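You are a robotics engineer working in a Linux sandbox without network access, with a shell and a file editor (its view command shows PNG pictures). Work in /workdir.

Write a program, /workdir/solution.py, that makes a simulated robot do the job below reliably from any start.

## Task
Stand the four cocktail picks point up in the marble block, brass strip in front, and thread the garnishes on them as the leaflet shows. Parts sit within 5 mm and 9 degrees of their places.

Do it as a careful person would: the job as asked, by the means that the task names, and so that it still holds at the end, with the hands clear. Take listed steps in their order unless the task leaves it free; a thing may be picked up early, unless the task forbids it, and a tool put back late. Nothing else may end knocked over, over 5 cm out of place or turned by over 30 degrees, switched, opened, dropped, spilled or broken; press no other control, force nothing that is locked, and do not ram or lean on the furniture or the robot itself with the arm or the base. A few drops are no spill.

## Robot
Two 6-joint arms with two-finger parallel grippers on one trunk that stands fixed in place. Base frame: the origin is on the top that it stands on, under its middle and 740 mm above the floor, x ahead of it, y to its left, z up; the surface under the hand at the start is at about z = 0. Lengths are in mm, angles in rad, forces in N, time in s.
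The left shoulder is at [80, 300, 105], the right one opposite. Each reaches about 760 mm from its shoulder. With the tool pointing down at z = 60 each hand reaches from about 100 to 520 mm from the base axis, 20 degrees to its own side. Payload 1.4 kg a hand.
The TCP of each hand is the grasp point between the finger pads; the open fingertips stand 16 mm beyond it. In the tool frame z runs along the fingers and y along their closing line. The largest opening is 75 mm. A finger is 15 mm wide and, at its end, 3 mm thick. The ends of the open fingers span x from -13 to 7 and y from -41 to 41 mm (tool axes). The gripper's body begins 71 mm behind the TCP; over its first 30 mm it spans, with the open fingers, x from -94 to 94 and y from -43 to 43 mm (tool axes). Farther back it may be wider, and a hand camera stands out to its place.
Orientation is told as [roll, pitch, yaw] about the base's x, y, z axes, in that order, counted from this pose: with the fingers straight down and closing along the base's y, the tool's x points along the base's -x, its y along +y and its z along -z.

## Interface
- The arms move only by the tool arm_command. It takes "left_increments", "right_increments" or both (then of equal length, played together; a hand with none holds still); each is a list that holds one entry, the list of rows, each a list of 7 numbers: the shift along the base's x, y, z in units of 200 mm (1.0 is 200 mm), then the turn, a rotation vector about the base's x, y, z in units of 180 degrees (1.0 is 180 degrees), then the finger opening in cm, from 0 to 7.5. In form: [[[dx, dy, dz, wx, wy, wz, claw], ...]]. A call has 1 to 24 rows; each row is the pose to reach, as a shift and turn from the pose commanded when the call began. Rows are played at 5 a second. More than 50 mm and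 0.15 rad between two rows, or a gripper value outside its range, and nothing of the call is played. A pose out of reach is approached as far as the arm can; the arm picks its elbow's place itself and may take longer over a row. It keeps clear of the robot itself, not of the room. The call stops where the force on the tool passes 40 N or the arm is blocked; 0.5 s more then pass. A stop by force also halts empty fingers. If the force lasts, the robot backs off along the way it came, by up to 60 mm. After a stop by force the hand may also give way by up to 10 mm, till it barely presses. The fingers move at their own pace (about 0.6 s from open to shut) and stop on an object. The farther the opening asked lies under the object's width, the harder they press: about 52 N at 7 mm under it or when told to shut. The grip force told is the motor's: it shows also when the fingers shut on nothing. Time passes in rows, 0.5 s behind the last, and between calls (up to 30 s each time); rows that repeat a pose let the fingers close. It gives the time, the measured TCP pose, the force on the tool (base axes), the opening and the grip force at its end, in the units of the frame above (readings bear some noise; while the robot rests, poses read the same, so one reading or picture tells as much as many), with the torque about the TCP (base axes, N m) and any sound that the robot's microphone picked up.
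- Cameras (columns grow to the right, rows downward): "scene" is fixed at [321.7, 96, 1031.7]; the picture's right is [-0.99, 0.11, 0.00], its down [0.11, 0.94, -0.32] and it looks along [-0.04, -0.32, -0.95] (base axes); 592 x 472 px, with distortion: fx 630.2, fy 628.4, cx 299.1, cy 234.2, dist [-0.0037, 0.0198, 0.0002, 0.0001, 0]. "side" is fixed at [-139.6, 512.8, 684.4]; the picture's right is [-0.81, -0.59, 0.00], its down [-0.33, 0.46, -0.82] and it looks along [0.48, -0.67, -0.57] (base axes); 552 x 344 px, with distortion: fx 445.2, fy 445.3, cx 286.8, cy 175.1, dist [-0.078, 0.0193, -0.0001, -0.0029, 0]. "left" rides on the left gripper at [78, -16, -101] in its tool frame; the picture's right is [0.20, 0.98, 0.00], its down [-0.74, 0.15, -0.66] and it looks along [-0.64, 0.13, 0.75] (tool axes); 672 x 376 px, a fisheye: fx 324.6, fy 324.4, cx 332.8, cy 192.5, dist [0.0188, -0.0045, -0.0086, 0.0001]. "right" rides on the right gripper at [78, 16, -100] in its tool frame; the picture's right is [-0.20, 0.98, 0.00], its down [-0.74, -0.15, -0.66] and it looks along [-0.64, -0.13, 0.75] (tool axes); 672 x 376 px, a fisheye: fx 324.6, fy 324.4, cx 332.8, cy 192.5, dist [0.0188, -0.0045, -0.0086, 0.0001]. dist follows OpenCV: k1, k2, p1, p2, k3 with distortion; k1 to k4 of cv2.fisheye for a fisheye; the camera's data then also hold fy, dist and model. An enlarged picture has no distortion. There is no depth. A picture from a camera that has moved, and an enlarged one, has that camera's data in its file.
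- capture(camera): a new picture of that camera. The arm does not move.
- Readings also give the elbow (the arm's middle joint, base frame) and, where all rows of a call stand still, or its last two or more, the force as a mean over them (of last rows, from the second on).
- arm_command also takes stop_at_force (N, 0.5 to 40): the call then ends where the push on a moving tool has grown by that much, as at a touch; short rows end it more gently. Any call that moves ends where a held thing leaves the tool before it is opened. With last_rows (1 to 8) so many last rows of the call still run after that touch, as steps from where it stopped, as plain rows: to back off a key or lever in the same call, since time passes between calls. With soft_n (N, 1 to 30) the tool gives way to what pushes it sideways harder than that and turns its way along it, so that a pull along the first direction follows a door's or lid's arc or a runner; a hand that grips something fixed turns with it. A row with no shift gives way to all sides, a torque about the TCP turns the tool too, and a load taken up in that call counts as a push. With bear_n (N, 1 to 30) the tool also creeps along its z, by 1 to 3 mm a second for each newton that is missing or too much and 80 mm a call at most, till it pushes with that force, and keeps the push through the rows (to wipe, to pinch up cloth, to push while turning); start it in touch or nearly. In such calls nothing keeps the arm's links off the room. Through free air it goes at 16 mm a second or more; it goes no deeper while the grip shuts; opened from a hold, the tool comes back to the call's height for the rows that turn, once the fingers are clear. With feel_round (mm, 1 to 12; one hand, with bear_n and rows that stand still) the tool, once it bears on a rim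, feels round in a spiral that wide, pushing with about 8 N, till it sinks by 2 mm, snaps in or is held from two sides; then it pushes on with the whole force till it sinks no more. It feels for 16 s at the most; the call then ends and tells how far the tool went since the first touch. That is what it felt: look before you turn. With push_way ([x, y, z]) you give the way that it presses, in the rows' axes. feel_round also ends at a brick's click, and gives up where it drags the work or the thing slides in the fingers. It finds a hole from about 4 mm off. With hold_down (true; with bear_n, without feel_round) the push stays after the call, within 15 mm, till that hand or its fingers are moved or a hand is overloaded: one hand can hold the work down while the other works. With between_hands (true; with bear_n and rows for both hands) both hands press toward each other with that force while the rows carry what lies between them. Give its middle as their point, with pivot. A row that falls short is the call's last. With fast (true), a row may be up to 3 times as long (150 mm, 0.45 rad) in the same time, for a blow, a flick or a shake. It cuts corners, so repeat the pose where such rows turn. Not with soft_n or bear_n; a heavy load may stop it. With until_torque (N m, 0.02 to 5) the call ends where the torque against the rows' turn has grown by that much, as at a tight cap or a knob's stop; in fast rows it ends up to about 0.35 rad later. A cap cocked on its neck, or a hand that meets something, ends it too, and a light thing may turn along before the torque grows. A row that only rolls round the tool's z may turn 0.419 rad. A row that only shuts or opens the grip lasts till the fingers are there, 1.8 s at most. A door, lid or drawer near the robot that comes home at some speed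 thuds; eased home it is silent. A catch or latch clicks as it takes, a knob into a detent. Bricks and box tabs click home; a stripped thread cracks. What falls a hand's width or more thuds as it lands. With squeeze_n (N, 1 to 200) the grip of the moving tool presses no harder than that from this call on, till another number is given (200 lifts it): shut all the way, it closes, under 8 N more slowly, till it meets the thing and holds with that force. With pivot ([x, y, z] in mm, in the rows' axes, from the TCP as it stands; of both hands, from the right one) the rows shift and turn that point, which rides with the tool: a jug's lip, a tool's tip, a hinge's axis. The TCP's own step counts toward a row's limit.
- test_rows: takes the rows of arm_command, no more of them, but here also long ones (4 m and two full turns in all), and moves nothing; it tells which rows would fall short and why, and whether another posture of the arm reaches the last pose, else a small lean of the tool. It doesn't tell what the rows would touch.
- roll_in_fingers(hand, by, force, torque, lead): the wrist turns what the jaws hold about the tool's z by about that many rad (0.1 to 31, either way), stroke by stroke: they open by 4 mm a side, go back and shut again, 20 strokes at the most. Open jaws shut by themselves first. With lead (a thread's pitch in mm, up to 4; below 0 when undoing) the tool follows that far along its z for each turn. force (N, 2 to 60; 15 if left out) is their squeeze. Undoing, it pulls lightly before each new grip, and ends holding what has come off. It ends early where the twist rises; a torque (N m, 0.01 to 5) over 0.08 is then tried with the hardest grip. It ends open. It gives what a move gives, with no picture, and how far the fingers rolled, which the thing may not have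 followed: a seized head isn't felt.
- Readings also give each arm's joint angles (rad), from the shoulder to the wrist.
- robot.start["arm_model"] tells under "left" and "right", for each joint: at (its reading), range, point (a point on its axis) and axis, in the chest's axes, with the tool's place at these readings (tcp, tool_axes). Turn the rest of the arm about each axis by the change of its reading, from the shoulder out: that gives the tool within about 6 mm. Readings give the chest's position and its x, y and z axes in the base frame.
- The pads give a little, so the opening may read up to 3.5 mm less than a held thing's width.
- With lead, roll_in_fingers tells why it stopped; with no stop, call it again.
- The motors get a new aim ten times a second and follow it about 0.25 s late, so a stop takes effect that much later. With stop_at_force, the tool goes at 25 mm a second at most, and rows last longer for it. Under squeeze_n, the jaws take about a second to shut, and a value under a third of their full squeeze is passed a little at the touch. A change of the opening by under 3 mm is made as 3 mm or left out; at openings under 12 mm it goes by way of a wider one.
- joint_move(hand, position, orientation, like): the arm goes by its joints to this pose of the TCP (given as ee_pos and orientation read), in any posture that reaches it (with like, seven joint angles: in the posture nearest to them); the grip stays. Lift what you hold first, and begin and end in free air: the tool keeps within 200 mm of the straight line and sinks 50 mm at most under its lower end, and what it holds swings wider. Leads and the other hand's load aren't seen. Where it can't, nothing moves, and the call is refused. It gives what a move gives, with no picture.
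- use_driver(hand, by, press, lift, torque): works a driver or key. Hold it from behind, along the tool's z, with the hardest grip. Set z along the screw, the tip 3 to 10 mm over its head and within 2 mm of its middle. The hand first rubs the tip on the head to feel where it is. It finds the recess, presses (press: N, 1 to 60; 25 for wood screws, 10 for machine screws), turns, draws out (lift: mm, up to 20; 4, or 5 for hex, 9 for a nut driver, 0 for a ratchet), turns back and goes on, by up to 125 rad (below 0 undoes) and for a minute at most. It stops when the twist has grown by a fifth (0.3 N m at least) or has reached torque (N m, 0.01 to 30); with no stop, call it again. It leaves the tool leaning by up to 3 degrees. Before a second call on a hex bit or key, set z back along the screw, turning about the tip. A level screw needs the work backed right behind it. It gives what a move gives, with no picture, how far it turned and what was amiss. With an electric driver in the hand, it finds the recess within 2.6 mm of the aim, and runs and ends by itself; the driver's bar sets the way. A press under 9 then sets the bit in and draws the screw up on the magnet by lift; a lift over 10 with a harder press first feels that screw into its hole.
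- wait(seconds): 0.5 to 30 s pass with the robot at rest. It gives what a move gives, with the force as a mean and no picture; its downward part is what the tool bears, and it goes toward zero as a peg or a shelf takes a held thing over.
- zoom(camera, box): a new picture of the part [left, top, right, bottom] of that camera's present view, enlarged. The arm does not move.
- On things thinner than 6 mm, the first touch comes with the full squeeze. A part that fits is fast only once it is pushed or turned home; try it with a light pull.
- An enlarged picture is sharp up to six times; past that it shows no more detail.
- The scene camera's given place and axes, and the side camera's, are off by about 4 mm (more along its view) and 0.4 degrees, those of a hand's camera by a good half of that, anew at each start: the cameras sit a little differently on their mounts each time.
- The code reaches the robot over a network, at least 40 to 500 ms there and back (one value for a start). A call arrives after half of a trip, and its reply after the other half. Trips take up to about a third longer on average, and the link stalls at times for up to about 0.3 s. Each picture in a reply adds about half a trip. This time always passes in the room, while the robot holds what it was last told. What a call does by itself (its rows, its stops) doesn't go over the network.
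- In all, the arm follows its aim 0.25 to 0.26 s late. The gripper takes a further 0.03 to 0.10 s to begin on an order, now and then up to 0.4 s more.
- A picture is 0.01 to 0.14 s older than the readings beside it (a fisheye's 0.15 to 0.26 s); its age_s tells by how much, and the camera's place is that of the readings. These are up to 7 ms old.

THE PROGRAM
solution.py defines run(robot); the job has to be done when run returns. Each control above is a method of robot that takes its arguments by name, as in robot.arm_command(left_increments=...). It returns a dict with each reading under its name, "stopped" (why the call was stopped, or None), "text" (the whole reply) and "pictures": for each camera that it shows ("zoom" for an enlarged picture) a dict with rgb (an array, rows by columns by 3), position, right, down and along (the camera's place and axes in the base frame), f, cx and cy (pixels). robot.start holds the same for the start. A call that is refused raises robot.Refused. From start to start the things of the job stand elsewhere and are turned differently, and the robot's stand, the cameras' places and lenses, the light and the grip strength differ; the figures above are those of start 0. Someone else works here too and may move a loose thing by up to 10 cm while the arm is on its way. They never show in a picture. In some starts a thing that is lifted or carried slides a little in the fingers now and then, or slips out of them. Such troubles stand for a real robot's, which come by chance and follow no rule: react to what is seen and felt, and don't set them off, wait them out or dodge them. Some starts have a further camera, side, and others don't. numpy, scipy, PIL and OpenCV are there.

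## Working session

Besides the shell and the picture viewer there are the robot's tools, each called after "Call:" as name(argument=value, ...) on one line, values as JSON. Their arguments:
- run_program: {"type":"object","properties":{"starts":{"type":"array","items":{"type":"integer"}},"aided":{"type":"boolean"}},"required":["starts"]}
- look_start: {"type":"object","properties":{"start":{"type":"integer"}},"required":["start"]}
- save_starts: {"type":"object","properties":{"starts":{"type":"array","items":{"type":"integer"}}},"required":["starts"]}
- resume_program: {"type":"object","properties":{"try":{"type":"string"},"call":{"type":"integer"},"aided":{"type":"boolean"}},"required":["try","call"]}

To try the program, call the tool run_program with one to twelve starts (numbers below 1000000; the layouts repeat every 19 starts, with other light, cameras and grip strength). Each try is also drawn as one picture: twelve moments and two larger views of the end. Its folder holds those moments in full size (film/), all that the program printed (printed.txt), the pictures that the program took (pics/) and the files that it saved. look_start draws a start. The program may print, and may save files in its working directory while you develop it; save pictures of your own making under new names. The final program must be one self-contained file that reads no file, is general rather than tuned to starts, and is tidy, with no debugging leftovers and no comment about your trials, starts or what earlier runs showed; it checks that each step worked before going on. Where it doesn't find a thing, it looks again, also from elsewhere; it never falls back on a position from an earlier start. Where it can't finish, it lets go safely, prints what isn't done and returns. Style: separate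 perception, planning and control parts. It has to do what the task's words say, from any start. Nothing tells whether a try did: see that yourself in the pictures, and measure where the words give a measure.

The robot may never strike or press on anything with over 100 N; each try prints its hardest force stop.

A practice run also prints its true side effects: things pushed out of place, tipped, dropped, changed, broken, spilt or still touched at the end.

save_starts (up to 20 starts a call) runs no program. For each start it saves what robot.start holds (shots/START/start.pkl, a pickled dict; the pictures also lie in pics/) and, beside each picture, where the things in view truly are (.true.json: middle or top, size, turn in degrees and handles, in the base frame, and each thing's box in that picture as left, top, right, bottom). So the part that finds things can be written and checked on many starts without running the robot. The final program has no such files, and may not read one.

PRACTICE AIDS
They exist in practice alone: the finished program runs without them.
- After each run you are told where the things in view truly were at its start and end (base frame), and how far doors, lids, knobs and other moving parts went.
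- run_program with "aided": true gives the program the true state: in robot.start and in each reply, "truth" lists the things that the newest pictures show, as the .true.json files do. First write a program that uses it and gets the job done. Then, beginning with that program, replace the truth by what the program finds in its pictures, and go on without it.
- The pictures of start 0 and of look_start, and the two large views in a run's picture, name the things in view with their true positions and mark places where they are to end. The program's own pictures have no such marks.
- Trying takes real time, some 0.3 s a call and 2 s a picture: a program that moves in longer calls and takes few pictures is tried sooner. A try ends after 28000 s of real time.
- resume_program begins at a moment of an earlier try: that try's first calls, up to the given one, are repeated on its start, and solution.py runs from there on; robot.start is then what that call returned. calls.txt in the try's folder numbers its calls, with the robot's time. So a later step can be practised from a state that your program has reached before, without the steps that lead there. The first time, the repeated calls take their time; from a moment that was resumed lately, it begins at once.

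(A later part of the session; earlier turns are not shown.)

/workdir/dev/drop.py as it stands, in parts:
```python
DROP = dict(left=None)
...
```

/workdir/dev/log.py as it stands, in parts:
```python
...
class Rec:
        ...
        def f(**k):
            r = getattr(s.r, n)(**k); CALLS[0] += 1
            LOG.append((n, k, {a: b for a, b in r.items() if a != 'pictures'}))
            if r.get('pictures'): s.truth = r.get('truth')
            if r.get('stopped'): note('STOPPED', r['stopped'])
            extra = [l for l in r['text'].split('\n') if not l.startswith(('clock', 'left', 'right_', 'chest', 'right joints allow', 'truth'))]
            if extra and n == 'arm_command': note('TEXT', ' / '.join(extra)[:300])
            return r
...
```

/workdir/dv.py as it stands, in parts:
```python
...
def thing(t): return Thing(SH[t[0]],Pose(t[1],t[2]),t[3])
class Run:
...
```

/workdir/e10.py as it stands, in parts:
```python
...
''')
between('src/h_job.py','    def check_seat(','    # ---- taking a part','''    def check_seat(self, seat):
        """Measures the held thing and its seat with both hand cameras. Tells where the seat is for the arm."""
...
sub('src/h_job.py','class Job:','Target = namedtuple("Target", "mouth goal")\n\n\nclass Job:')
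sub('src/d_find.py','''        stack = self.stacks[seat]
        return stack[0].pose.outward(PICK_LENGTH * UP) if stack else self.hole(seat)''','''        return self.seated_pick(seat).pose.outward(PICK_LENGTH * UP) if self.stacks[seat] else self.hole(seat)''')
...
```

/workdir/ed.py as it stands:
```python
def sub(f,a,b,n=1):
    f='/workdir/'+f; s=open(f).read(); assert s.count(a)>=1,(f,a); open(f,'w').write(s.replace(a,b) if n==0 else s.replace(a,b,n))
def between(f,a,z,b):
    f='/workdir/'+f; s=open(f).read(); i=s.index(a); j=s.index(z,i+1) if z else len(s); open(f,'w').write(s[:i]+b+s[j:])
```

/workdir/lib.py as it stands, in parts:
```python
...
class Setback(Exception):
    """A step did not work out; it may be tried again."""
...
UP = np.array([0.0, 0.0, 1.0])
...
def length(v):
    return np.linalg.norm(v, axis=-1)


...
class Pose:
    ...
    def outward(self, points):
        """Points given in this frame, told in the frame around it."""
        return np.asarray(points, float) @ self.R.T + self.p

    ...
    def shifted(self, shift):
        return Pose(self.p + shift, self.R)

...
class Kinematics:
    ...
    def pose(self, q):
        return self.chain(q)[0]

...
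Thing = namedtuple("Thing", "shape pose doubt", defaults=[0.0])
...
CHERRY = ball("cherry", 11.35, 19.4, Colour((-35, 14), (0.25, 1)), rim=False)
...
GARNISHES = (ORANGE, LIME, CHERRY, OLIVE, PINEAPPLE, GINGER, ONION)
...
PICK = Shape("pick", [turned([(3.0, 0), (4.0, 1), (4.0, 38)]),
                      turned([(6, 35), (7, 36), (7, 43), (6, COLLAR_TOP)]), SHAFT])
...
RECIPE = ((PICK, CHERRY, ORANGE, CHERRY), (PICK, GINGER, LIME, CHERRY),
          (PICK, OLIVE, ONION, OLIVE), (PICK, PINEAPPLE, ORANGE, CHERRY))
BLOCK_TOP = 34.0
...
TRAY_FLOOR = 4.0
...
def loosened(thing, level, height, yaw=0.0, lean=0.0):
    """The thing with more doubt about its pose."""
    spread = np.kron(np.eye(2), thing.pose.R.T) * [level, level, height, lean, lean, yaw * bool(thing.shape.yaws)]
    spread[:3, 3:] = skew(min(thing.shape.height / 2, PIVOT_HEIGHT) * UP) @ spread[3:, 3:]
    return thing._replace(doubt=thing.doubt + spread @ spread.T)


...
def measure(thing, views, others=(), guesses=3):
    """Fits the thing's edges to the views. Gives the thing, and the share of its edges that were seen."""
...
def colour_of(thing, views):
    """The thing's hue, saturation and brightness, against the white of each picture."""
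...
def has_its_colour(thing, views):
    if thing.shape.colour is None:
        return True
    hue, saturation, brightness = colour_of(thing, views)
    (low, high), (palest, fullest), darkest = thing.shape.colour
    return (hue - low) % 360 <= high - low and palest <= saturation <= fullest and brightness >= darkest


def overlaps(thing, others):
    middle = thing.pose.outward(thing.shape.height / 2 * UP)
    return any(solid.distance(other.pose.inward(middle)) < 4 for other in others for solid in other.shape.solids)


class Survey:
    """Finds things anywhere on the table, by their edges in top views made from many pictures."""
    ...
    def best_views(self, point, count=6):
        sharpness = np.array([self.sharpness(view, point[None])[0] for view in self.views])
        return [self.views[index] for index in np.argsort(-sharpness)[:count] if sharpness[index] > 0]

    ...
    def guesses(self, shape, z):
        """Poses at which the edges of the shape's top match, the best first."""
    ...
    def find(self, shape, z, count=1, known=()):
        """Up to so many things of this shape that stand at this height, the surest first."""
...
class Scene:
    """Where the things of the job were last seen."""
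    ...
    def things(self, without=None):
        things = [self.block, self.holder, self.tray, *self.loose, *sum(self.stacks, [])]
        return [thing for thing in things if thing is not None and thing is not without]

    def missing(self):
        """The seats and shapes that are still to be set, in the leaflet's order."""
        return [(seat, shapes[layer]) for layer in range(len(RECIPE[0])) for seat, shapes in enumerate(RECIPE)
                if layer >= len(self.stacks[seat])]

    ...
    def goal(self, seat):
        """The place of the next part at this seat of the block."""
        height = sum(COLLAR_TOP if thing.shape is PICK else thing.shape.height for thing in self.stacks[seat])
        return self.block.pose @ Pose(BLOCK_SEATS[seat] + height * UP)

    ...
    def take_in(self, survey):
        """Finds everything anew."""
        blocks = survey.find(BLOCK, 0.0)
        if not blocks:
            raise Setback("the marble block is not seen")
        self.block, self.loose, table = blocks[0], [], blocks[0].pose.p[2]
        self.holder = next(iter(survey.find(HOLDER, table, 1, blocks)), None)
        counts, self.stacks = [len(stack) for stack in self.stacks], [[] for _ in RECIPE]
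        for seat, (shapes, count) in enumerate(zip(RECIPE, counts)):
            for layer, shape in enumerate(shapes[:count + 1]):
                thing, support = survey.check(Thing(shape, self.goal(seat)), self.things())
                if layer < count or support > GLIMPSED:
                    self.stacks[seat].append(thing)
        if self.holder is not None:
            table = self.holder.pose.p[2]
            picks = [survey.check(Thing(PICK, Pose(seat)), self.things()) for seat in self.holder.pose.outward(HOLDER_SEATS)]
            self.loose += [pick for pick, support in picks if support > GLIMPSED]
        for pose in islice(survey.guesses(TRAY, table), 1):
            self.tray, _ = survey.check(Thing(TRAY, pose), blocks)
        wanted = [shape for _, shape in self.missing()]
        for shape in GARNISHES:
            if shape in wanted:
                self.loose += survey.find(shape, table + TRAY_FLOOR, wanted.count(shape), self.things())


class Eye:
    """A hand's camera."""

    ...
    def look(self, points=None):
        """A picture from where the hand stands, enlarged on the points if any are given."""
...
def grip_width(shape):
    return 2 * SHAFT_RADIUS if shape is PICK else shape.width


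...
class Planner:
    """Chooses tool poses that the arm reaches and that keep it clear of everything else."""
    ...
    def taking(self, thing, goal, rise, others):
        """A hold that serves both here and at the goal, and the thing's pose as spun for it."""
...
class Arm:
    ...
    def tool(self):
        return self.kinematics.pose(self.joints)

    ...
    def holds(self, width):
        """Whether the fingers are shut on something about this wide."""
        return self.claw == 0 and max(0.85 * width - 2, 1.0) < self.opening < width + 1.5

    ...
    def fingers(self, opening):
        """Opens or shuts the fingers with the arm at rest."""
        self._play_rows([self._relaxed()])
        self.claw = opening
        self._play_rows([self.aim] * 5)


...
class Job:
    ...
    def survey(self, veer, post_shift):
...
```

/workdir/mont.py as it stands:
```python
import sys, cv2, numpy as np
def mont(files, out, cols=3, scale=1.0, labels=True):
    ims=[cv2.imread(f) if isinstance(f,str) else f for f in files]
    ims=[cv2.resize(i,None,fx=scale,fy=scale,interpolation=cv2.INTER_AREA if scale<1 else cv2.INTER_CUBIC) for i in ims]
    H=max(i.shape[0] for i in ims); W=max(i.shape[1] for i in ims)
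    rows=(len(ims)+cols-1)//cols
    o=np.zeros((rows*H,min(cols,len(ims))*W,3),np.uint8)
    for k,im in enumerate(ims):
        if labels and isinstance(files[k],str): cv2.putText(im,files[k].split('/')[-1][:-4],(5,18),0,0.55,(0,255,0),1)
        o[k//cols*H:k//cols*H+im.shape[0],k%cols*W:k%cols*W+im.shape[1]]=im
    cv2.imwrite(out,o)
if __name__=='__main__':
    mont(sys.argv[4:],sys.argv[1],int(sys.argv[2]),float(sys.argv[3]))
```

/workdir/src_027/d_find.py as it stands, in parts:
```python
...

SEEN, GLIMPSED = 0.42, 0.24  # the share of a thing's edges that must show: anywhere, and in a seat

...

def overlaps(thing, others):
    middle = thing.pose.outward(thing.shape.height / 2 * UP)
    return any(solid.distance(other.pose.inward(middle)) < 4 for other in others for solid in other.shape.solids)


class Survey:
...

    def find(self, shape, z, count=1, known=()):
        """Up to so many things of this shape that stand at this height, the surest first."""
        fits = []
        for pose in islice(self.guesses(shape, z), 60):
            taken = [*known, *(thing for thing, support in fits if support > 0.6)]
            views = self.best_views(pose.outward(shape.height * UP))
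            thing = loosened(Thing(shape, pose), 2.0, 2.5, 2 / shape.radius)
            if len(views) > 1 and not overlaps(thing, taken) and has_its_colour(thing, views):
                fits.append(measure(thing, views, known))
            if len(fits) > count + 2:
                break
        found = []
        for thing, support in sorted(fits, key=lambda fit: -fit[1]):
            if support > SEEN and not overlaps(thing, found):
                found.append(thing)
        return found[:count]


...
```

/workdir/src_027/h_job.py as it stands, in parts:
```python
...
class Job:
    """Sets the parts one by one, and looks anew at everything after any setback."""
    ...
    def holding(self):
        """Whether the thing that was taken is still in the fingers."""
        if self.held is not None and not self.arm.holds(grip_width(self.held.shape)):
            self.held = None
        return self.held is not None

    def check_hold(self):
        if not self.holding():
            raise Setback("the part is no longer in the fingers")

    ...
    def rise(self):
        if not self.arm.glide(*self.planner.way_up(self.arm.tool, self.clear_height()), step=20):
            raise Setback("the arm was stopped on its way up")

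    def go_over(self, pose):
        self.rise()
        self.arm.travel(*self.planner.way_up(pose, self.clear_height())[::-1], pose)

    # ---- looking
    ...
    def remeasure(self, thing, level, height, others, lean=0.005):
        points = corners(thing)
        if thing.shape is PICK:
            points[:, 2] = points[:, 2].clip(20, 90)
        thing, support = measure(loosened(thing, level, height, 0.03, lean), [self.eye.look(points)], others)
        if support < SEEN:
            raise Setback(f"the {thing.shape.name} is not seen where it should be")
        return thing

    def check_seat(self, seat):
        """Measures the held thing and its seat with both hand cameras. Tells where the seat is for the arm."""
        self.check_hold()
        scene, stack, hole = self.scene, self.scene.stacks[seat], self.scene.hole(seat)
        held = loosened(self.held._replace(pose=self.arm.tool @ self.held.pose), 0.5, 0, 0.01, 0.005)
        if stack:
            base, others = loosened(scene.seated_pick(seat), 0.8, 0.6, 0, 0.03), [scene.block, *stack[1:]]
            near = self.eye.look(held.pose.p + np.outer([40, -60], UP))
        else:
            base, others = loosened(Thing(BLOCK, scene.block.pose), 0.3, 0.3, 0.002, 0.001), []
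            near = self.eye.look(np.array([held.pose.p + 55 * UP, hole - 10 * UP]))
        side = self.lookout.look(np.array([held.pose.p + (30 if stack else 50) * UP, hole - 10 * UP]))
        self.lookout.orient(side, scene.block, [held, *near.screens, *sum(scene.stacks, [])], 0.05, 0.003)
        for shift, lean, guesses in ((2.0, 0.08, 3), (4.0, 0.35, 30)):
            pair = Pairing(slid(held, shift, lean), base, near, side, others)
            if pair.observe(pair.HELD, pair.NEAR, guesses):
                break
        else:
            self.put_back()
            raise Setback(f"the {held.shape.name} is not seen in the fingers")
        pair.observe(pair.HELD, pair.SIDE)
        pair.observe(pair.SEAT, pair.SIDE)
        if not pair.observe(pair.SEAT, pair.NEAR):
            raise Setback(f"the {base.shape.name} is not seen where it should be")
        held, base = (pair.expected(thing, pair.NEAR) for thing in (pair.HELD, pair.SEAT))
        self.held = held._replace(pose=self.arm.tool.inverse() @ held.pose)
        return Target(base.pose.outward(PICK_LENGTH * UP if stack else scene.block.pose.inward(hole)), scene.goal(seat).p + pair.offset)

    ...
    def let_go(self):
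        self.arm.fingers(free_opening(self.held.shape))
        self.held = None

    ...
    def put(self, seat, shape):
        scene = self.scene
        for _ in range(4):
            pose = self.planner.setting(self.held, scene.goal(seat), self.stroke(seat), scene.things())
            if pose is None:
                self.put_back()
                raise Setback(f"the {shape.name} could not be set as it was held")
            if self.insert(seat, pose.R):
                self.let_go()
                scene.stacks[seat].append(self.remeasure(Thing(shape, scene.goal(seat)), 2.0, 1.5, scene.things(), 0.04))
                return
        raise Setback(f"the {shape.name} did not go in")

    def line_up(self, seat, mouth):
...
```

View /workdir/v/a.png

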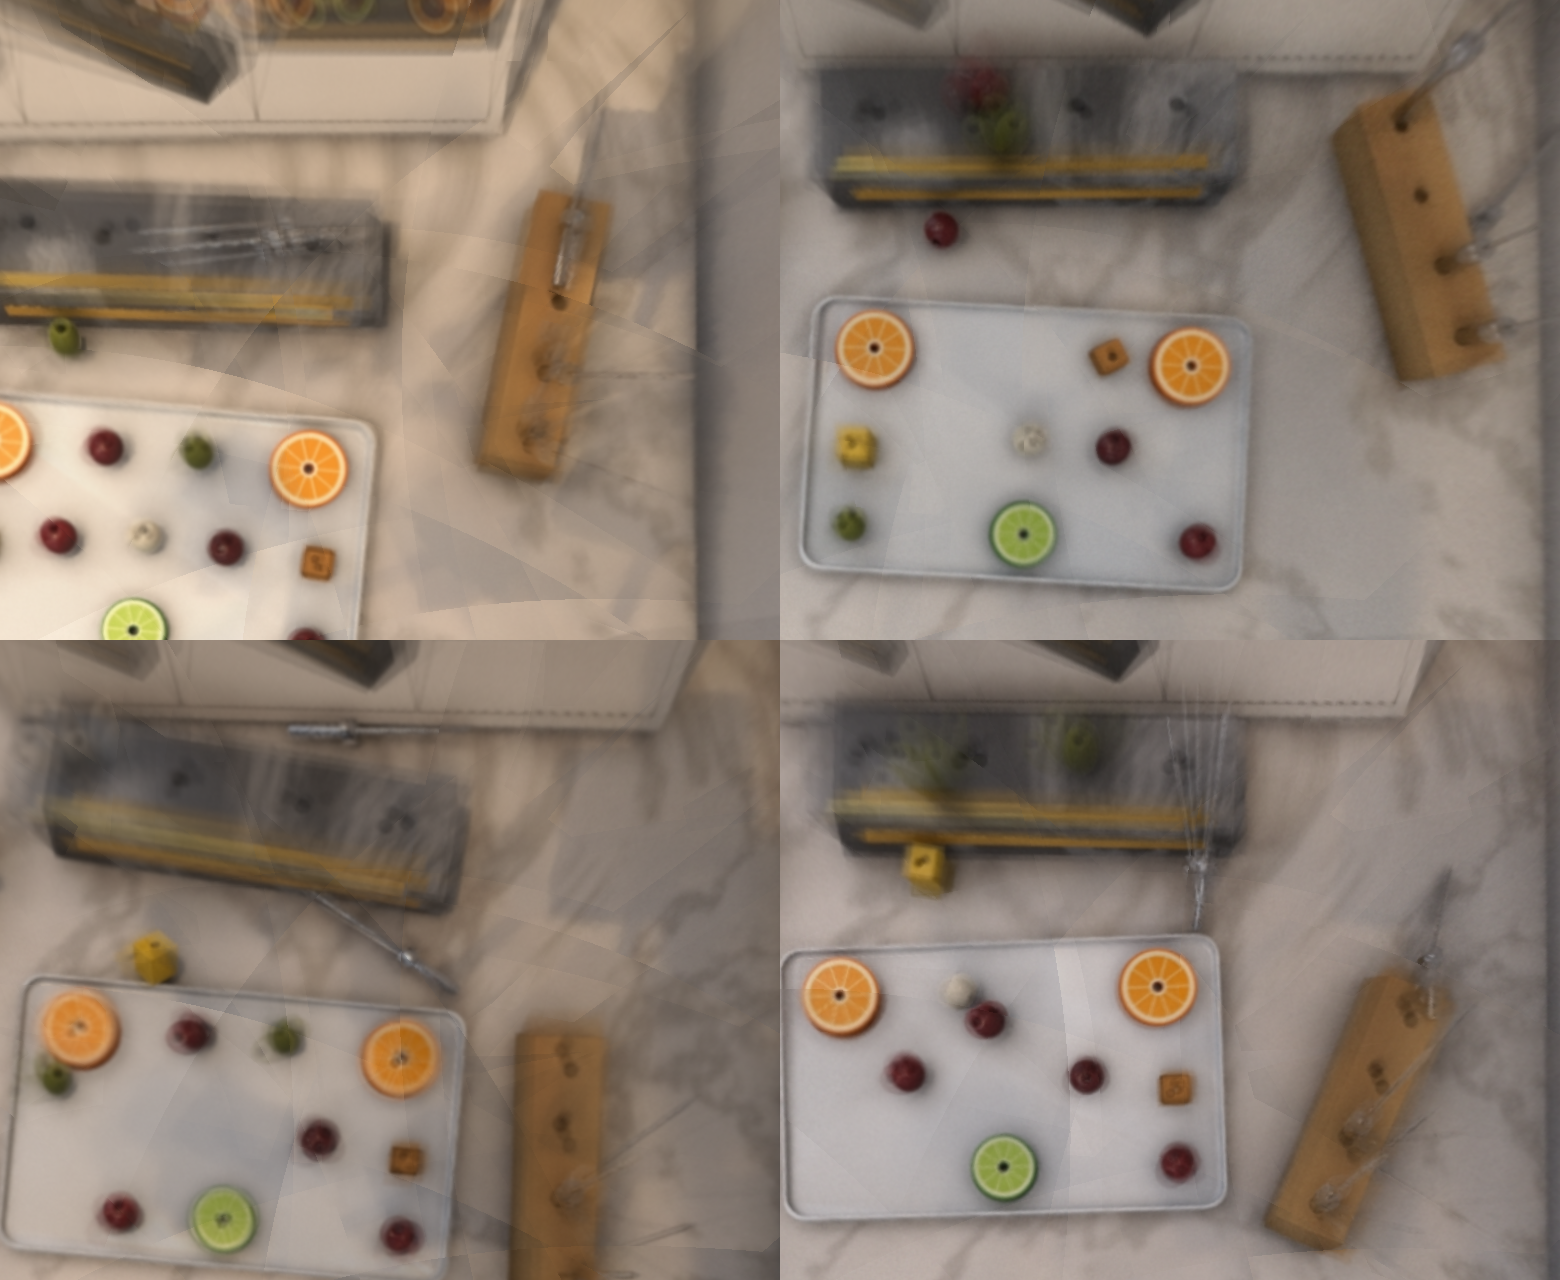

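```bash
cd /workdir && python3 - <<'E'
from ed import *
between('src/d_find.py','''        wanted = [shape for _, shape in self.missing()]''',None,'''        wanted = [shape for _, shape in self.missing()]
        for floor, shape in product((TRAY_FLOOR, 0.0, BLOCK_TOP), GARNISHES):
            lacking = wanted.count(shape) - sum(thing.shape is shape for thing in self.loose)
            if lacking:
                self.loose += survey.find(shape, table + floor, lacking, self.things())


''')
E
python3 build.py; cat > t64.py <<'E'
from dv import *
import lib
SUP={}; m=lib.measure
def me(*a,**k):
    t,s=m(*a,**k); SUP[tuple(t.pose.p)]=s; return t,s
lib.measure=me
for s in sys.argv[1:]:
    r=Run(f'028_start{s}'); V=r.survey(100,999); T={}
    for v in V:
        for t in v.truth or []: T[t['name'],tuple(t['centre'])]=t
    sc=Scene(); t0=time.time(); sc.take_in(Survey(V)); print(s,round(time.time()-t0),len(sc.loose),[len(x) for x in sc.stacks]); P=Planner(r.C)
    for t in sc.loose:
        c=t.pose.outward(t.shape.height/2*UP); n=min(T.values(),key=lambda u:length(u['centre']-c)); seat=[i for i in range(4) if t.shape in RECIPE[i]][0]
        plan=P.taking(t,sc.goal(seat).shifted(44*UP*(t.shape is not PICK)),55,sc.things(without=t))
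        if plan is None or length(n['centre']-c)>3 or SUP[tuple(t.pose.p)]<.55 or abs(t.pose.p[2]-5)>3: print('  ',t.shape.name,t.pose.p.round(),f'{SUP[tuple(t.pose.p)]:.2f}',(c-n['centre']).round(),n['tilt'],'NO PLAN' if plan is None else '')
E
python3 t64.py 1115 1117 1120 1121
```

```text
1115 21 14 [0, 0, 0, 0]
   pick [ 317. -326.    3.] 0.58 [ 2. -1. -2.] 0 
   pick [ 274. -317.    3.] 0.54 [ 2. -1. -2.] 0 
   orange wheel [274.  25.   3.] 0.58 [ 3. -1. -1.] 0 
   cherry [269. -49.   3.] 0.62 [ 7. 59. -4.] 0 
   olive [340. -22.  -1.] 0.51 [ 3. -1. -1.] 0 
   pearl onion [211. -74.   4.] 0.50 [ 2. -0. -0.] 0 
1117 28 12 [0, 0, 0, 0]
   pick [ 339. -509.    3.] 0.47 [ 0. -1. -2.] 0 
   pick [ 382. -497.    3.] 0.41 [-0.  0. -2.] 0 
   olive [ 452. -225.   32.] 0.65 [-2.  1. -2.] 0 
1120 23 13 [0, 0, 0, 0]
   pick [ 194. -337.   10.] 0.47 [-17.  -6.   5.] 0 
   pick [ 149. -336.   10.] 0.53 [-18.  -5.   5.] 0 
   orange wheel [ 287. -239.    9.] 0.63 [-16.  -8.   5.] 0 
   orange wheel [305. -33.  10.] 0.53 [-12.  -7.   6.] 0 
   lime wheel [ 182. -126.   10.] 0.59 [-13.  -5.   6.] 0 
   cherry [ 235. -186.    9.] 0.61 [-15.  -6.   5.] 0 
   cherry [ 302. -107.    9.] 0.60 [-10.  50.   2.] 0 
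   cherry [185. -60.  10.] 0.58 [-12.  -4.   6.] 0 
   cherry [ 172. -238.   10.] 0.56 [-16.  -5.   6.] 0 
   olive [ 298. -165.    9.] 0.63 [-14.  -8.   5.] 0 
   olive [271. -18.  11.] 0.54 [-11.  -7.   7.] 0 
   candied ginger [ 222. -243.   10.] 0.66 [-16.  -7.   5.] 0 
   pearl onion [457. -54.  38.] 0.46 [-11. -11.   4.] 0 
1121 24 13 [0, 0, 0, 0]
   pick [ 231. -343.    6.] 0.50 [-9.  2.  1.] 0 
   pick [ 190. -325.    6.] 0.54 [-9.  2.  1.] 0 
   orange wheel [ 335. -225.    4.] 0.74 [-9.  2.  0.] 0 
   orange wheel [328. -19.   4.] 0.63 [-9.  2.  0.] 0 
   lime wheel [ 217. -126.    5.] 0.67 [-9.  2.  1.] 0 
   cherry [ 276. -179.    5.] 0.69 [-10.   2.   0.] 0 
   cherry [277. -64.   5.] 0.67 [-9.  2.  1.] 0 
   cherry [ 220. -238.    5.] 0.66 [-9.  2.  1.] 0 
   cherry [ 312. -116.    4.] 0.64 [-27. -17.   1.] 102 
   pineapple cube [411. -76.  -1.] 0.64 [-10.   1.  -1.] 180 
   candied ginger [ 269. -236.    5.] 0.72 [-9.  2.  0.] 0 
   olive [ 466. -176.   32.] 0.61 [-9.  2. -2.] 0 
   olive [448. -98.  32.] 0.51 [-8.  1. -2.] 0 
```

```bash
cd /workdir && cat > t65.py <<'E'
from dv import *
r=Run('028_start1117'); V=r.survey(100,999); S=Survey(V); sc=Scene(); sc.take_in(S); table=sc.holder.pose.p[2]; print(table,sc.block.pose.p,[ (t.shape.name[:3],t.pose.p.round()) for t in sc.loose if t.shape is CHERRY])
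ims=[]
for z in (table+4,table):
  for i,p in enumerate(islice(S.guesses(CHERRY,z),60)):
    if length(p.p[:2]-[425,-185])<22:
        vs=S.best_views(p.outward(CHERRY.height*UP)); t=loosened(Thing(CHERRY,p),2,2.5); f,su=measure(t,vs,sc.things()); print(i,p.p,has_its_colour(t,vs),colour_of(t,vs),overlaps(t,sc.things()),su,f.pose.p)
E
python3 t65.py
```

```text
-2.8679003046149236 [ 465.68 -240.29   -1.86] [('che', array([ 268., -296.,    4.])), ('che', array([ 207., -349.,    4.]))]
6 [ 408.75 -183.75    1.13] True [355.55   0.51   0.4 ] False 0.3750256349582709 [ 410.23 -184.23   -1.04]
3 [ 413.75 -185.     -2.87] True [357.14   0.55   0.38] False 0.38133511331235803 [ 411.42 -184.21   -2.85]
```

```bash
cd /workdir && grep -h -B1 'SETBACK.*not seen where' runs/02[0567]_*/notes.txt | grep remeasu | awk '{for(i=4;i<=7;i++) if ($i ~ /^0\./) {printf "%s %s; ", $4, $i; break}}'; echo; grep -h 'fit remeasu' runs/02[567]_*/notes.txt | awk '{for(i=4;i<=7;i++) if ($i ~ /^0\./) {if ($i<0.55 && $i>0.3) printf "%s %s; ", $4, $i; break}}'
```

```text
pearl 0.02; cherry 0.08; pearl 0.04; cherry 0.04; lime 0.06; pineapple 0.21; cherry 0.07; 
olive 0.54; olive 0.45; cherry 0.54; olive 0.43; olive 0.45; cherry 0.52; 
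```

```bash
cd /workdir && python3 - <<'E'
from ed import *
sub('src/d_find.py','''def overlaps(thing, others):''','''def is_there(thing, support, views):
    """Whether enough of the thing's edges show; fewer do if its colour shows as well."""
    return support > SEEN or (support > GLIMPSED and thing.shape.colour is not None and has_its_colour(thing, views))


def overlaps(thing, others):''')
sub('src/d_find.py','''    def find(self, shape, z, count=1, known=()):
        """Up to so many things of this shape that stand at this height, the surest first."""''','''    def find(self, shape, z, count=1, known=(), least=SEEN):
        """Up to so many things of this shape that stand at this height, the surest first."""''')
sub('src/d_find.py','''            if support > SEEN and not overlaps(thing, found):''','''            if support > least and not overlaps(thing, found):''')
sub('src/d_find.py','''        for floor, shape in product((TRAY_FLOOR, 0.0, BLOCK_TOP), GARNISHES):''','''        for least, floor, shape in product((SEEN, HALF_SEEN), (TRAY_FLOOR, 0.0, BLOCK_TOP), GARNISHES):''')
sub('src/d_find.py','''table + floor, lacking, self.things())''','''table + floor, lacking, self.things(), least)''')
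sub('src/d_find.py','''SEEN, GLIMPSED = 0.42, 0.24  # the share of a thing's edges that must show: anywhere, and in a seat''','''SEEN, HALF_SEEN, GLIMPSED = 0.42, 0.32, 0.24  # shares of a thing's edges that show''')
sub('src/h_job.py','''        thing, support = measure(loosened(thing, level, height, 0.03, lean), [self.eye.look(points)], others)
        if support < SEEN:''','''        views = [self.eye.look(points)]
        thing, support = measure(loosened(thing, level, height, 0.03, lean), views, others)
        if not is_there(thing, support, views):''')
sub('src/h_job.py','''        """Whether the thing that was taken is still in the fingers."""
        if self.held is not None and not self.arm.holds(grip_width(self.held.shape)):
            self.held = None''','''        """Whether the thing that was taken is still in the fingers. If it has left them, they open."""
        if self.held is not None and not self.arm.holds(grip_width(self.held.shape)):
            print(f"The {self.held.shape.name} has left the fingers")
            self.let_go()''')
sub('src/h_job.py','''        self.rise()
        if not self.holding():
            self.arm.claw = 14''','''        holding = self.holding()
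        self.rise()
        if not holding:
            self.arm.claw = 14''')
sub('src/h_job.py','''                return
        raise Setback(f"the {shape.name} did not go in")''','''                return
            self.check_hold()
        raise Setback(f"the {shape.name} did not go in")''')
E
cat > dev/probe.py <<'E'
_put = Job.put; PLAN = {}
def put(self, seat, shape):
    if not PLAN:
        PLAN['rng'] = np.random.default_rng(int(self.arm.robot.start['pictures']['scene']['rgb'].sum())); PLAN['at'] = list(PLAN['rng'].choice(np.arange(1, 13), 3, replace=False))
    n = len(self.scene.missing())
    if n in PLAN['at']:
        PLAN['at'].remove(n); DROP['left'] = PLAN['rng'].uniform(90, 115 + length((self.scene.goal(seat).p - self.arm.tool.p)[:2]) + 35)
    return _put(self, seat, shape)
Job.put = put
E
python3 build.py drop probe log && python3 t64.py 1117 1121 | grep -v -e '\] 0 $' ; python3 t64.py 1117
```

```text
1117 30 13 [0, 0, 0, 0]
1121 25 14 [0, 0, 0, 0]
   cherry [ 312. -116.    4.] 0.64 [-27. -17.   1.] 102 
   pineapple cube [411. -76.  -1.] 0.64 [-10.   1.  -1.] 180 
1117 29 13 [0, 0, 0, 0]
   pick [ 339. -509.    3.] 0.47 [ 0. -1. -2.] 0 
   pick [ 382. -497.    3.] 0.41 [-0.  0. -2.] 0 
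   olive [ 452. -225.   32.] 0.65 [-2.  1. -2.] 0 
   cherry [ 410. -184.   -1.] 0.38 [-44.  42. -37.] 0 
```

Call:
run_program(starts=[1114,1115,1116,1118,1119,1122], aided=true)

```text
start 1114: the program ran to its end; ended at 1149 s after 775 calls; force stops 0; side effects: none; picture: runs/029_start1114/film.png
truly, at the start (base frame, mm): marble pick block middle [462.0, -127.0, 17.0], turned -84.0 degrees; steel cocktail pick middle [216.0, -337.0, 64.0], turned -92.0 degrees; red cherry middle [253.0, -193.0, 14.0], turned -84.0 degrees; orange wheel middle [314.0, -235.0, 8.0], turned -84.0 degrees; red cherry middle [242.0, -83.0, 14.0], turned -84.0 degrees; steel cocktail pick middle [261.0, -339.0, 64.0], turned -92.0 degrees; candied ginger middle [250.0, -250.0, 11.0], turned -84.0 degrees; lime wheel middle [189.0, -144.0, 8.0], turned -84.0 degrees; red cherry middle [201.0, -255.0, 14.0], turned -84.0 degrees; steel cocktail pick middle [306.0, -341.0, 64.0], turned -92.0 degrees; green olive middle [178.0, -32.0, 16.0], turned -84.0 degrees; pearl onion middle [252.0, -138.0, 13.0], turned -84.0 degrees; green olive middle [312.0, -162.0, 16.0], turned -84.0 degrees; steel cocktail pick middle [351.0, -342.0, 64.0], turned -92.0 degrees; pineapple cube middle [228.0, -27.0, 13.0], turned -84.0 degrees; orange wheel middle [293.0, -30.0, 8.0], turned -84.0 degrees
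truly, at the end (base frame, mm): marble pick block middle [462.0, -127.0, 17.0], turned -84.0 degrees; steel cocktail pick middle [479.0, -219.0, 68.0], turned -46.0 degrees; red cherry middle [466.0, -95.0, 84.0], turned -108.0 degrees; orange wheel middle [478.0, -219.0, 75.0], turned -77.0 degrees; red cherry middle [460.0, -34.0, 63.0], turned -122.0 degrees; steel cocktail pick middle [473.0, -157.0, 68.0], turned -86.0 degrees; candied ginger middle [466.0, -96.0, 60.0], turned -174.0 degrees; lime wheel middle [466.0, -96.0, 70.0], turned -15.0 degrees; red cherry middle [478.0, -219.0, 89.0], turned -145.0 degrees; steel cocktail pick middle [466.0, -96.0, 68.0], turned -78.0 degrees; green olive middle [473.0, -158.0, 65.0], turned -154.0 degrees; pearl onion middle [472.0, -157.0, 86.0], turned -85.0 degrees; green olive middle [473.0, -157.0, 106.0], turned -116.0 degrees; steel cocktail pick middle [460.0, -34.0, 68.0], turned -64.0 degrees; pineapple cube middle [479.0, -218.0, 62.0], turned -175.0 degrees; orange wheel middle [461.0, -33.0, 76.0], turned -116.0 degrees
Setback: the cherry is not seen where it should be
Setback: the arm was stopped on its way
The lime wheel has left the fingers
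Setback: the arm was stopped on its way
The orange wheel has left the fingers
Setback: the arm was stopped on its way
The cherry has left the fingers
calls 775 real 1158 cpu 176 []

start 1115: the program ran to its end; ended at 872 s after 505 calls; force stops 0; side effects: none; picture: runs/029_start1115/film.png
truly, at the start (base frame, mm): marble pick block middle [384.0, -96.0, 17.0], turned -92.0 degrees; steel cocktail pick middle [272.0, -316.0, 64.0], turned -102.0 degrees; red cherry middle [201.0, -127.0, 14.0], turned -95.0 degrees; orange wheel middle [253.0, -179.0, 8.0], turned -95.0 degrees; red cherry middle [210.0, -17.0, 14.0], turned -95.0 degrees; steel cocktail pick middle [316.0, -325.0, 64.0], turned -102.0 degrees; candied ginger middle [188.0, -183.0, 11.0], turned -95.0 degrees; lime wheel middle [148.0, -67.0, 8.0], turned -95.0 degrees; red cherry middle [138.0, -178.0, 14.0], turned -95.0 degrees; steel cocktail pick middle [360.0, -335.0, 64.0], turned -102.0 degrees; green olive middle [158.0, 45.0, 16.0], turned -95.0 degrees; pearl onion middle [211.0, -72.0, 13.0], turned -95.0 degrees; green olive middle [265.0, -107.0, 16.0], turned -95.0 degrees; steel cocktail pick middle [404.0, -344.0, 64.0], turned -102.0 degrees; pineapple cube middle [207.0, 40.0, 13.0], turned -95.0 degrees; orange wheel middle [271.0, 26.0, 8.0], turned -95.0 degrees
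truly, at the end (base frame, mm): marble pick block middle [384.0, -96.0, 17.0], turned -92.0 degrees; steel cocktail pick middle [389.0, -190.0, 68.0], turned -89.0 degrees; red cherry middle [201.0, -127.0, 14.0], turned -95.0 degrees; orange wheel middle [253.0, -179.0, 8.0], turned -95.0 degrees; red cherry middle [210.0, -17.0, 14.0], turned -95.0 degrees; steel cocktail pick middle [391.0, -127.0, 68.0], turned -105.0 degrees; candied ginger middle [392.0, -66.0, 60.0], turned 178.0 degrees; lime wheel middle [148.0, -67.0, 8.0], turned -95.0 degrees; red cherry middle [138.0, -178.0, 14.0], turned -95.0 degrees; steel cocktail pick middle [393.0, -66.0, 68.0], turned -97.0 degrees; green olive middle [156.0, 7.0, 14.0], turned -25.0 degrees; pearl onion middle [211.0, -72.0, 13.0], turned -95.0 degrees; green olive middle [265.0, -107.0, 16.0], turned -95.0 degrees; steel cocktail pick middle [394.0, -4.0, 68.0], turned -73.0 degrees; pineapple cube middle [209.0, 41.0, 13.0], turned -94.0 degrees; orange wheel middle [271.0, 26.0, 8.0], turned -95.0 degrees
Setback: the arm was stopped on its way
The olive has left the fingers
Setback: the olive is not seen where it should be
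Setback: the olive is not seen where it should be
Setback: the olive is not seen where it should be
Setback: the olive is not seen where it should be
Setback: the olive is not seen where it should be
Not done: the olive at seat 3
Not done: the pineapple cube at seat 4
Not done: the orange wheel at seat 1
Not done: the lime wheel at seat 2
Not done: the pearl onion at seat 3
Not done: the orange wheel at seat 4
Not done: the cherry at seat 1
Not done: the cherry at seat 2
Not done: the olive at seat 3
Not done: the cherry at seat 4
calls 505 real 933 cpu 196 []

start 1116: the program ran to its end; ended at 1063 s after 495 calls; force stops 0; side effects: none; picture: runs/029_start1116/film.png
truly, at the start (base frame, mm): marble pick block middle [467.0, -102.0, 17.0], turned -91.0 degrees; steel cocktail pick middle [318.0, -425.0, 64.0], turned -74.0 degrees; red cherry middle [310.0, -184.0, 14.0], turned -85.0 degrees; orange wheel middle [371.0, -227.0, 8.0], turned -85.0 degrees; red cherry middle [301.0, -75.0, 14.0], turned -85.0 degrees; steel cocktail pick middle [362.0, -412.0, 64.0], turned -74.0 degrees; candied ginger middle [307.0, -242.0, 11.0], turned -85.0 degrees; lime wheel middle [248.0, -134.0, 8.0], turned -85.0 degrees; red cherry middle [257.0, -246.0, 14.0], turned -85.0 degrees; steel cocktail pick middle [405.0, -400.0, 64.0], turned -74.0 degrees; green olive middle [238.0, -23.0, 16.0], turned -85.0 degrees; pearl onion middle [310.0, -129.0, 13.0], turned -85.0 degrees; green olive middle [370.0, -154.0, 16.0], turned -85.0 degrees; steel cocktail pick middle [448.0, -387.0, 64.0], turned -74.0 degrees; pineapple cube middle [288.0, -18.0, 13.0], turned -85.0 degrees; orange wheel middle [354.0, -22.0, 8.0], turned -85.0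 degrees
truly, at the end (base frame, mm): marble pick block middle [467.0, -102.0, 17.0], turned -91.0 degrees; steel cocktail pick middle [473.0, -195.0, 68.0], turned -45.0 degrees; red cherry middle [310.0, -184.0, 14.0], turned -85.0 degrees; orange wheel middle [371.0, -227.0, 8.0], turned -85.0 degrees; red cherry middle [301.0, -75.0, 14.0], turned -85.0 degrees; steel cocktail pick middle [474.0, -133.0, 68.0], turned -75.0 degrees; candied ginger middle [379.0, -139.0, 13.0], turned 9.0 degrees; lime wheel middle [248.0, -134.0, 8.0], turned -85.0 degrees; red cherry middle [257.0, -246.0, 14.0], turned -85.0 degrees; steel cocktail pick middle [475.0, -71.0, 68.0], turned -68.0 degrees; green olive middle [238.0, -23.0, 16.0], turned -85.0 degrees; pearl onion middle [310.0, -129.0, 13.0], turned -85.0 degrees; green olive middle [368.0, -156.0, 16.0], turned -85.0 degrees; steel cocktail pick middle [477.0, -9.0, 68.0], turned -68.0 degrees; pineapple cube middle [288.0, -18.0, 13.0], turned -85.0 degrees; orange wheel middle [354.0, -22.0, 8.0], turned -85.0 degrees
Setback: the arm was stopped on its way
The cherry has left the fingers
Setback: the arm was stopped on its way
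The candied ginger has left the fingers
Setback: no candied ginger is seen that can be gripped
Setback: no candied ginger is seen that can be gripped
Setback: no candied ginger is seen that can be gripped
Setback: no candied ginger is seen that can be gripped
Setback: no candied ginger is seen that can be gripped
Not done: the candied ginger at seat 2
Not done: the olive at seat 3
Not done: the pineapple cube at seat 4
Not done: the orange wheel at seat 1
Not done: the lime wheel at seat 2
Not done: the pearl onion at seat 3
Not done: the orange wheel at seat 4
Not done: the cherry at seat 1
Not done: the cherry at seat 2
Not done: the olive at seat 3
Not done: the cherry at seat 4
calls 495 real 1036 cpu 227 []

start 1118: the program ran to its end; ended at 1325 s after 794 calls; force stops 0; side effects: none; picture: runs/029_start1118/film.png
truly, at the start (base frame, mm): marble pick block middle [460.0, -154.0, 17.0], turned -86.0 degrees; steel cocktail pick middle [253.0, -338.0, 64.0], turned -93.0 degrees; red cherry middle [242.0, -185.0, 14.0], turned -91.0 degrees; orange wheel middle [298.0, -233.0, 8.0], turned -91.0 degrees; red cherry middle [244.0, -75.0, 14.0], turned -91.0 degrees; steel cocktail pick middle [298.0, -340.0, 64.0], turned -93.0 degrees; candied ginger middle [233.0, -242.0, 11.0], turned -91.0 degrees; lime wheel middle [185.0, -129.0, 8.0], turned -91.0 degrees; red cherry middle [183.0, -241.0, 14.0], turned -91.0 degrees; steel cocktail pick middle [343.0, -342.0, 64.0], turned -93.0 degrees; green olive middle [186.0, -17.0, 16.0], turned -91.0 degrees; pearl onion middle [248.0, -130.0, 13.0], turned -91.0 degrees; green olive middle [304.0, -160.0, 16.0], turned -91.0 degrees; steel cocktail pick middle [388.0, -344.0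, 64.0], turned -93.0 degrees; pineapple cube middle [236.0, -18.0, 13.0], turned -91.0 degrees; orange wheel middle [301.0, -27.0, 8.0], turned -91.0 degrees
truly, at the end (base frame, mm): marble pick block middle [460.0, -154.0, 17.0], turned -86.0 degrees; steel cocktail pick middle [473.0, -246.0, 68.0], turned -65.0 degrees; red cherry middle [242.0, -185.0, 14.0], turned -91.0 degrees; orange wheel middle [462.0, -60.0, 76.0], turned -109.0 degrees; red cherry middle [244.0, -75.0, 14.0], turned -91.0 degrees; steel cocktail pick middle [469.0, -185.0, 68.0], turned -88.0 degrees; candied ginger middle [464.0, -122.0, 60.0], turned -85.0 degrees; lime wheel middle [466.0, -123.0, 70.0], turned -27.0 degrees; red cherry middle [183.0, -241.0, 14.0], turned -91.0 degrees; steel cocktail pick middle [465.0, -123.0, 68.0], turned -81.0 degrees; green olive middle [469.0, -186.0, 65.0], turned -169.0 degrees; pearl onion middle [469.0, -186.0, 86.0], turned -147.0 degrees; green olive middle [304.0, -160.0, 16.0], turned -91.0 degrees; steel cocktail pick middle [462.0, -61.0, 68.0], turned -75.0 degrees; pineapple cube middle [472.0, -246.0, 62.0], turned -177.0 degrees; orange wheel middle [508.0, -44.0, 20.0], turned 26.0 degrees
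Setback: the arm was stopped on its way
The candied ginger has left the fingers
Setback: the arm was stopped on its way
The olive has left the fingers
The orange wheel has left the fingers
Setback: the part is no longer in the fingers
Setback: no orange wheel is seen that can be gripped
Setback: no orange wheel is seen that can be gripped
Setback: no orange wheel is seen that can be gripped
Setback: no orange wheel is seen that can be gripped
Setback: no orange wheel is seen that can be gripped
Setback: no orange wheel is seen that can be gripped
Not done: the orange wheel at seat 4
Not done: the cherry at seat 1
Not done: the cherry at seat 2
Not done: the olive at seat 3
Not done: the cherry at seat 4
calls 794 real 1328 cpu 283 []

start 1119: the program ran to its end; ended at 1187 s after 673 calls; force stops 0; side effects: none; picture: runs/029_start1119/film.png
truly, at the start (base frame, mm): marble pick block middle [437.0, -143.0, 17.0], turned -87.0 degrees; steel cocktail pick middle [311.0, -381.0, 64.0], turned -84.0 degrees; red cherry middle [256.0, -181.0, 14.0], turned -95.0 degrees; orange wheel middle [308.0, -234.0, 8.0], turned -95.0 degrees; red cherry middle [266.0, -72.0, 14.0], turned -95.0 degrees; steel cocktail pick middle [356.0, -377.0, 64.0], turned -84.0 degrees; candied ginger middle [242.0, -237.0, 11.0], turned -95.0 degrees; lime wheel middle [203.0, -121.0, 8.0], turned -95.0 degrees; red cherry middle [193.0, -233.0, 14.0], turned -95.0 degrees; steel cocktail pick middle [401.0, -372.0, 64.0], turned -84.0 degrees; green olive middle [214.0, -10.0, 16.0], turned -95.0 degrees; pearl onion middle [266.0, -127.0, 13.0], turned -95.0 degrees; green olive middle [320.0, -162.0, 16.0], turned -95.0 degrees; steel cocktail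 pick middle [445.0, -367.0, 64.0], turned -84.0 degrees; pineapple cube middle [264.0, -14.0, 13.0], turned -95.0 degrees; orange wheel middle [327.0, -29.0, 8.0], turned -95.0 degrees
truly, at the end (base frame, mm): marble pick block middle [437.0, -143.0, 17.0], turned -87.0 degrees; steel cocktail pick middle [449.0, -236.0, 68.0], turned -81.0 degrees; red cherry middle [443.0, -113.0, 84.0], turned -130.0 degrees; orange wheel middle [448.0, -236.0, 75.0], turned -168.0 degrees; red cherry middle [439.0, -51.0, 90.0], turned -131.0 degrees; steel cocktail pick middle [446.0, -174.0, 68.0], turned -80.0 degrees; candied ginger middle [443.0, -112.0, 60.0], turned -88.0 degrees; lime wheel middle [444.0, -113.0, 70.0], turned -62.0 degrees; red cherry middle [448.0, -236.0, 89.0], turned -108.0 degrees; steel cocktail pick middle [443.0, -112.0, 68.0], turned -81.0 degrees; green olive middle [446.0, -175.0, 65.0], turned -170.0 degrees; pearl onion middle [447.0, -174.0, 86.0], turned -145.0 degrees; green olive middle [446.0, -173.0, 106.0], turned -130.0 degrees; steel cocktail pick middle [440.0, -50.0, 68.0], turned -74.0 degrees; pineapple cube middle [450.0, -235.0, 62.0], turned 96.0 degrees; orange wheel middle [441.0, -51.0, 76.0], turned -123.0 degrees
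Setback: the arm was stopped on its way
The pineapple cube has left the fingers
Setback: the arm was stopped on its way
The orange wheel has left the fingers
Setback: the arm was stopped on its way
The cherry has left the fingers
calls 673 real 1141 cpu 150 []

start 1122: the program ran to its end; ended at 1428 s after 896 calls; force stops 0; side effects: none; picture: runs/029_start1122/film.png
truly, at the start (base frame, mm): marble pick block middle [403.0, -61.0, 17.0], turned -83.0 degrees; steel cocktail pick middle [243.0, -268.0, 64.0], turned -101.0 degrees; red cherry middle [213.0, -118.0, 14.0], turned -86.0 degrees; orange wheel middle [273.0, -162.0, 8.0], turned -86.0 degrees; red cherry middle [205.0, -9.0, 14.0], turned -86.0 degrees; steel cocktail pick middle [287.0, -276.0, 64.0], turned -101.0 degrees; candied ginger middle [209.0, -176.0, 11.0], turned -86.0 degrees; lime wheel middle [151.0, -68.0, 8.0], turned -86.0 degrees; red cherry middle [159.0, -179.0, 14.0], turned -86.0 degrees; steel cocktail pick middle [331.0, -285.0, 64.0], turned -101.0 degrees; green olive middle [143.0, 44.0, 16.0], turned -86.0 degrees; pearl onion middle [214.0, -63.0, 13.0], turned -86.0 degrees; green olive middle [273.0, -89.0, 16.0], turned -86.0 degrees; steel cocktail pick middle [375.0, -293.0, 64.0], turned -101.0 degrees; pineapple cube middle [193.0, 48.0, 13.0], turned -86.0 degrees; orange wheel middle [258.0, 43.0, 8.0], turned -86.0 degrees
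truly, at the end (base frame, mm): marble pick block middle [403.0, -61.0, 17.0], turned -83.0 degrees; steel cocktail pick middle [422.0, -152.0, 68.0], turned -95.0 degrees; red cherry middle [407.0, -30.0, 84.0], turned -128.0 degrees; orange wheel middle [421.0, -153.0, 75.0], turned -143.0 degrees; red cherry middle [399.0, 31.0, 90.0], turned -147.0 degrees; steel cocktail pick middle [414.0, -91.0, 68.0], turned -102.0 degrees; candied ginger middle [406.0, -31.0, 60.0], turned -174.0 degrees; lime wheel middle [406.0, -31.0, 70.0], turned -48.0 degrees; red cherry middle [159.0, -179.0, 14.0], turned -86.0 degrees; steel cocktail pick middle [407.0, -30.0, 68.0], turned -101.0 degrees; green olive middle [415.0, -91.0, 65.0], turned -143.0 degrees; pearl onion middle [414.0, -91.0, 86.0], turned -146.0 degrees; green olive middle [317.0, -106.0, 9.0], turned 133.0 degrees; steel cocktail pick middle [399.0, 32.0, 68.0], turned -89.0 degrees; pineapple cube middle [421.0, -152.0, 62.0], turned -173.0 degrees; orange wheel middle [399.0, 32.0, 76.0], turned -124.0 degrees
Setback: the arm was stopped on its way
The candied ginger has left the fingers
Setback: the arm was stopped on its way
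The olive has left the fingers
Setback: the arm was stopped on its way up
The orange wheel has left the fingers
Setback: the arm was stopped on its way
The olive has left the fingers
Setback: no olive is seen that can be gripped
Setback: no olive is seen that can be gripped
Setback: no olive is seen that can be gripped
Setback: no olive is seen that can be gripped
Setback: no olive is seen that can be gripped
Not done: the olive at seat 3
Not done: the cherry at seat 4
calls 896 real 1436 cpu 284 ['520 STOPPED stopped in row 7 (right hand): the held thing le']
```

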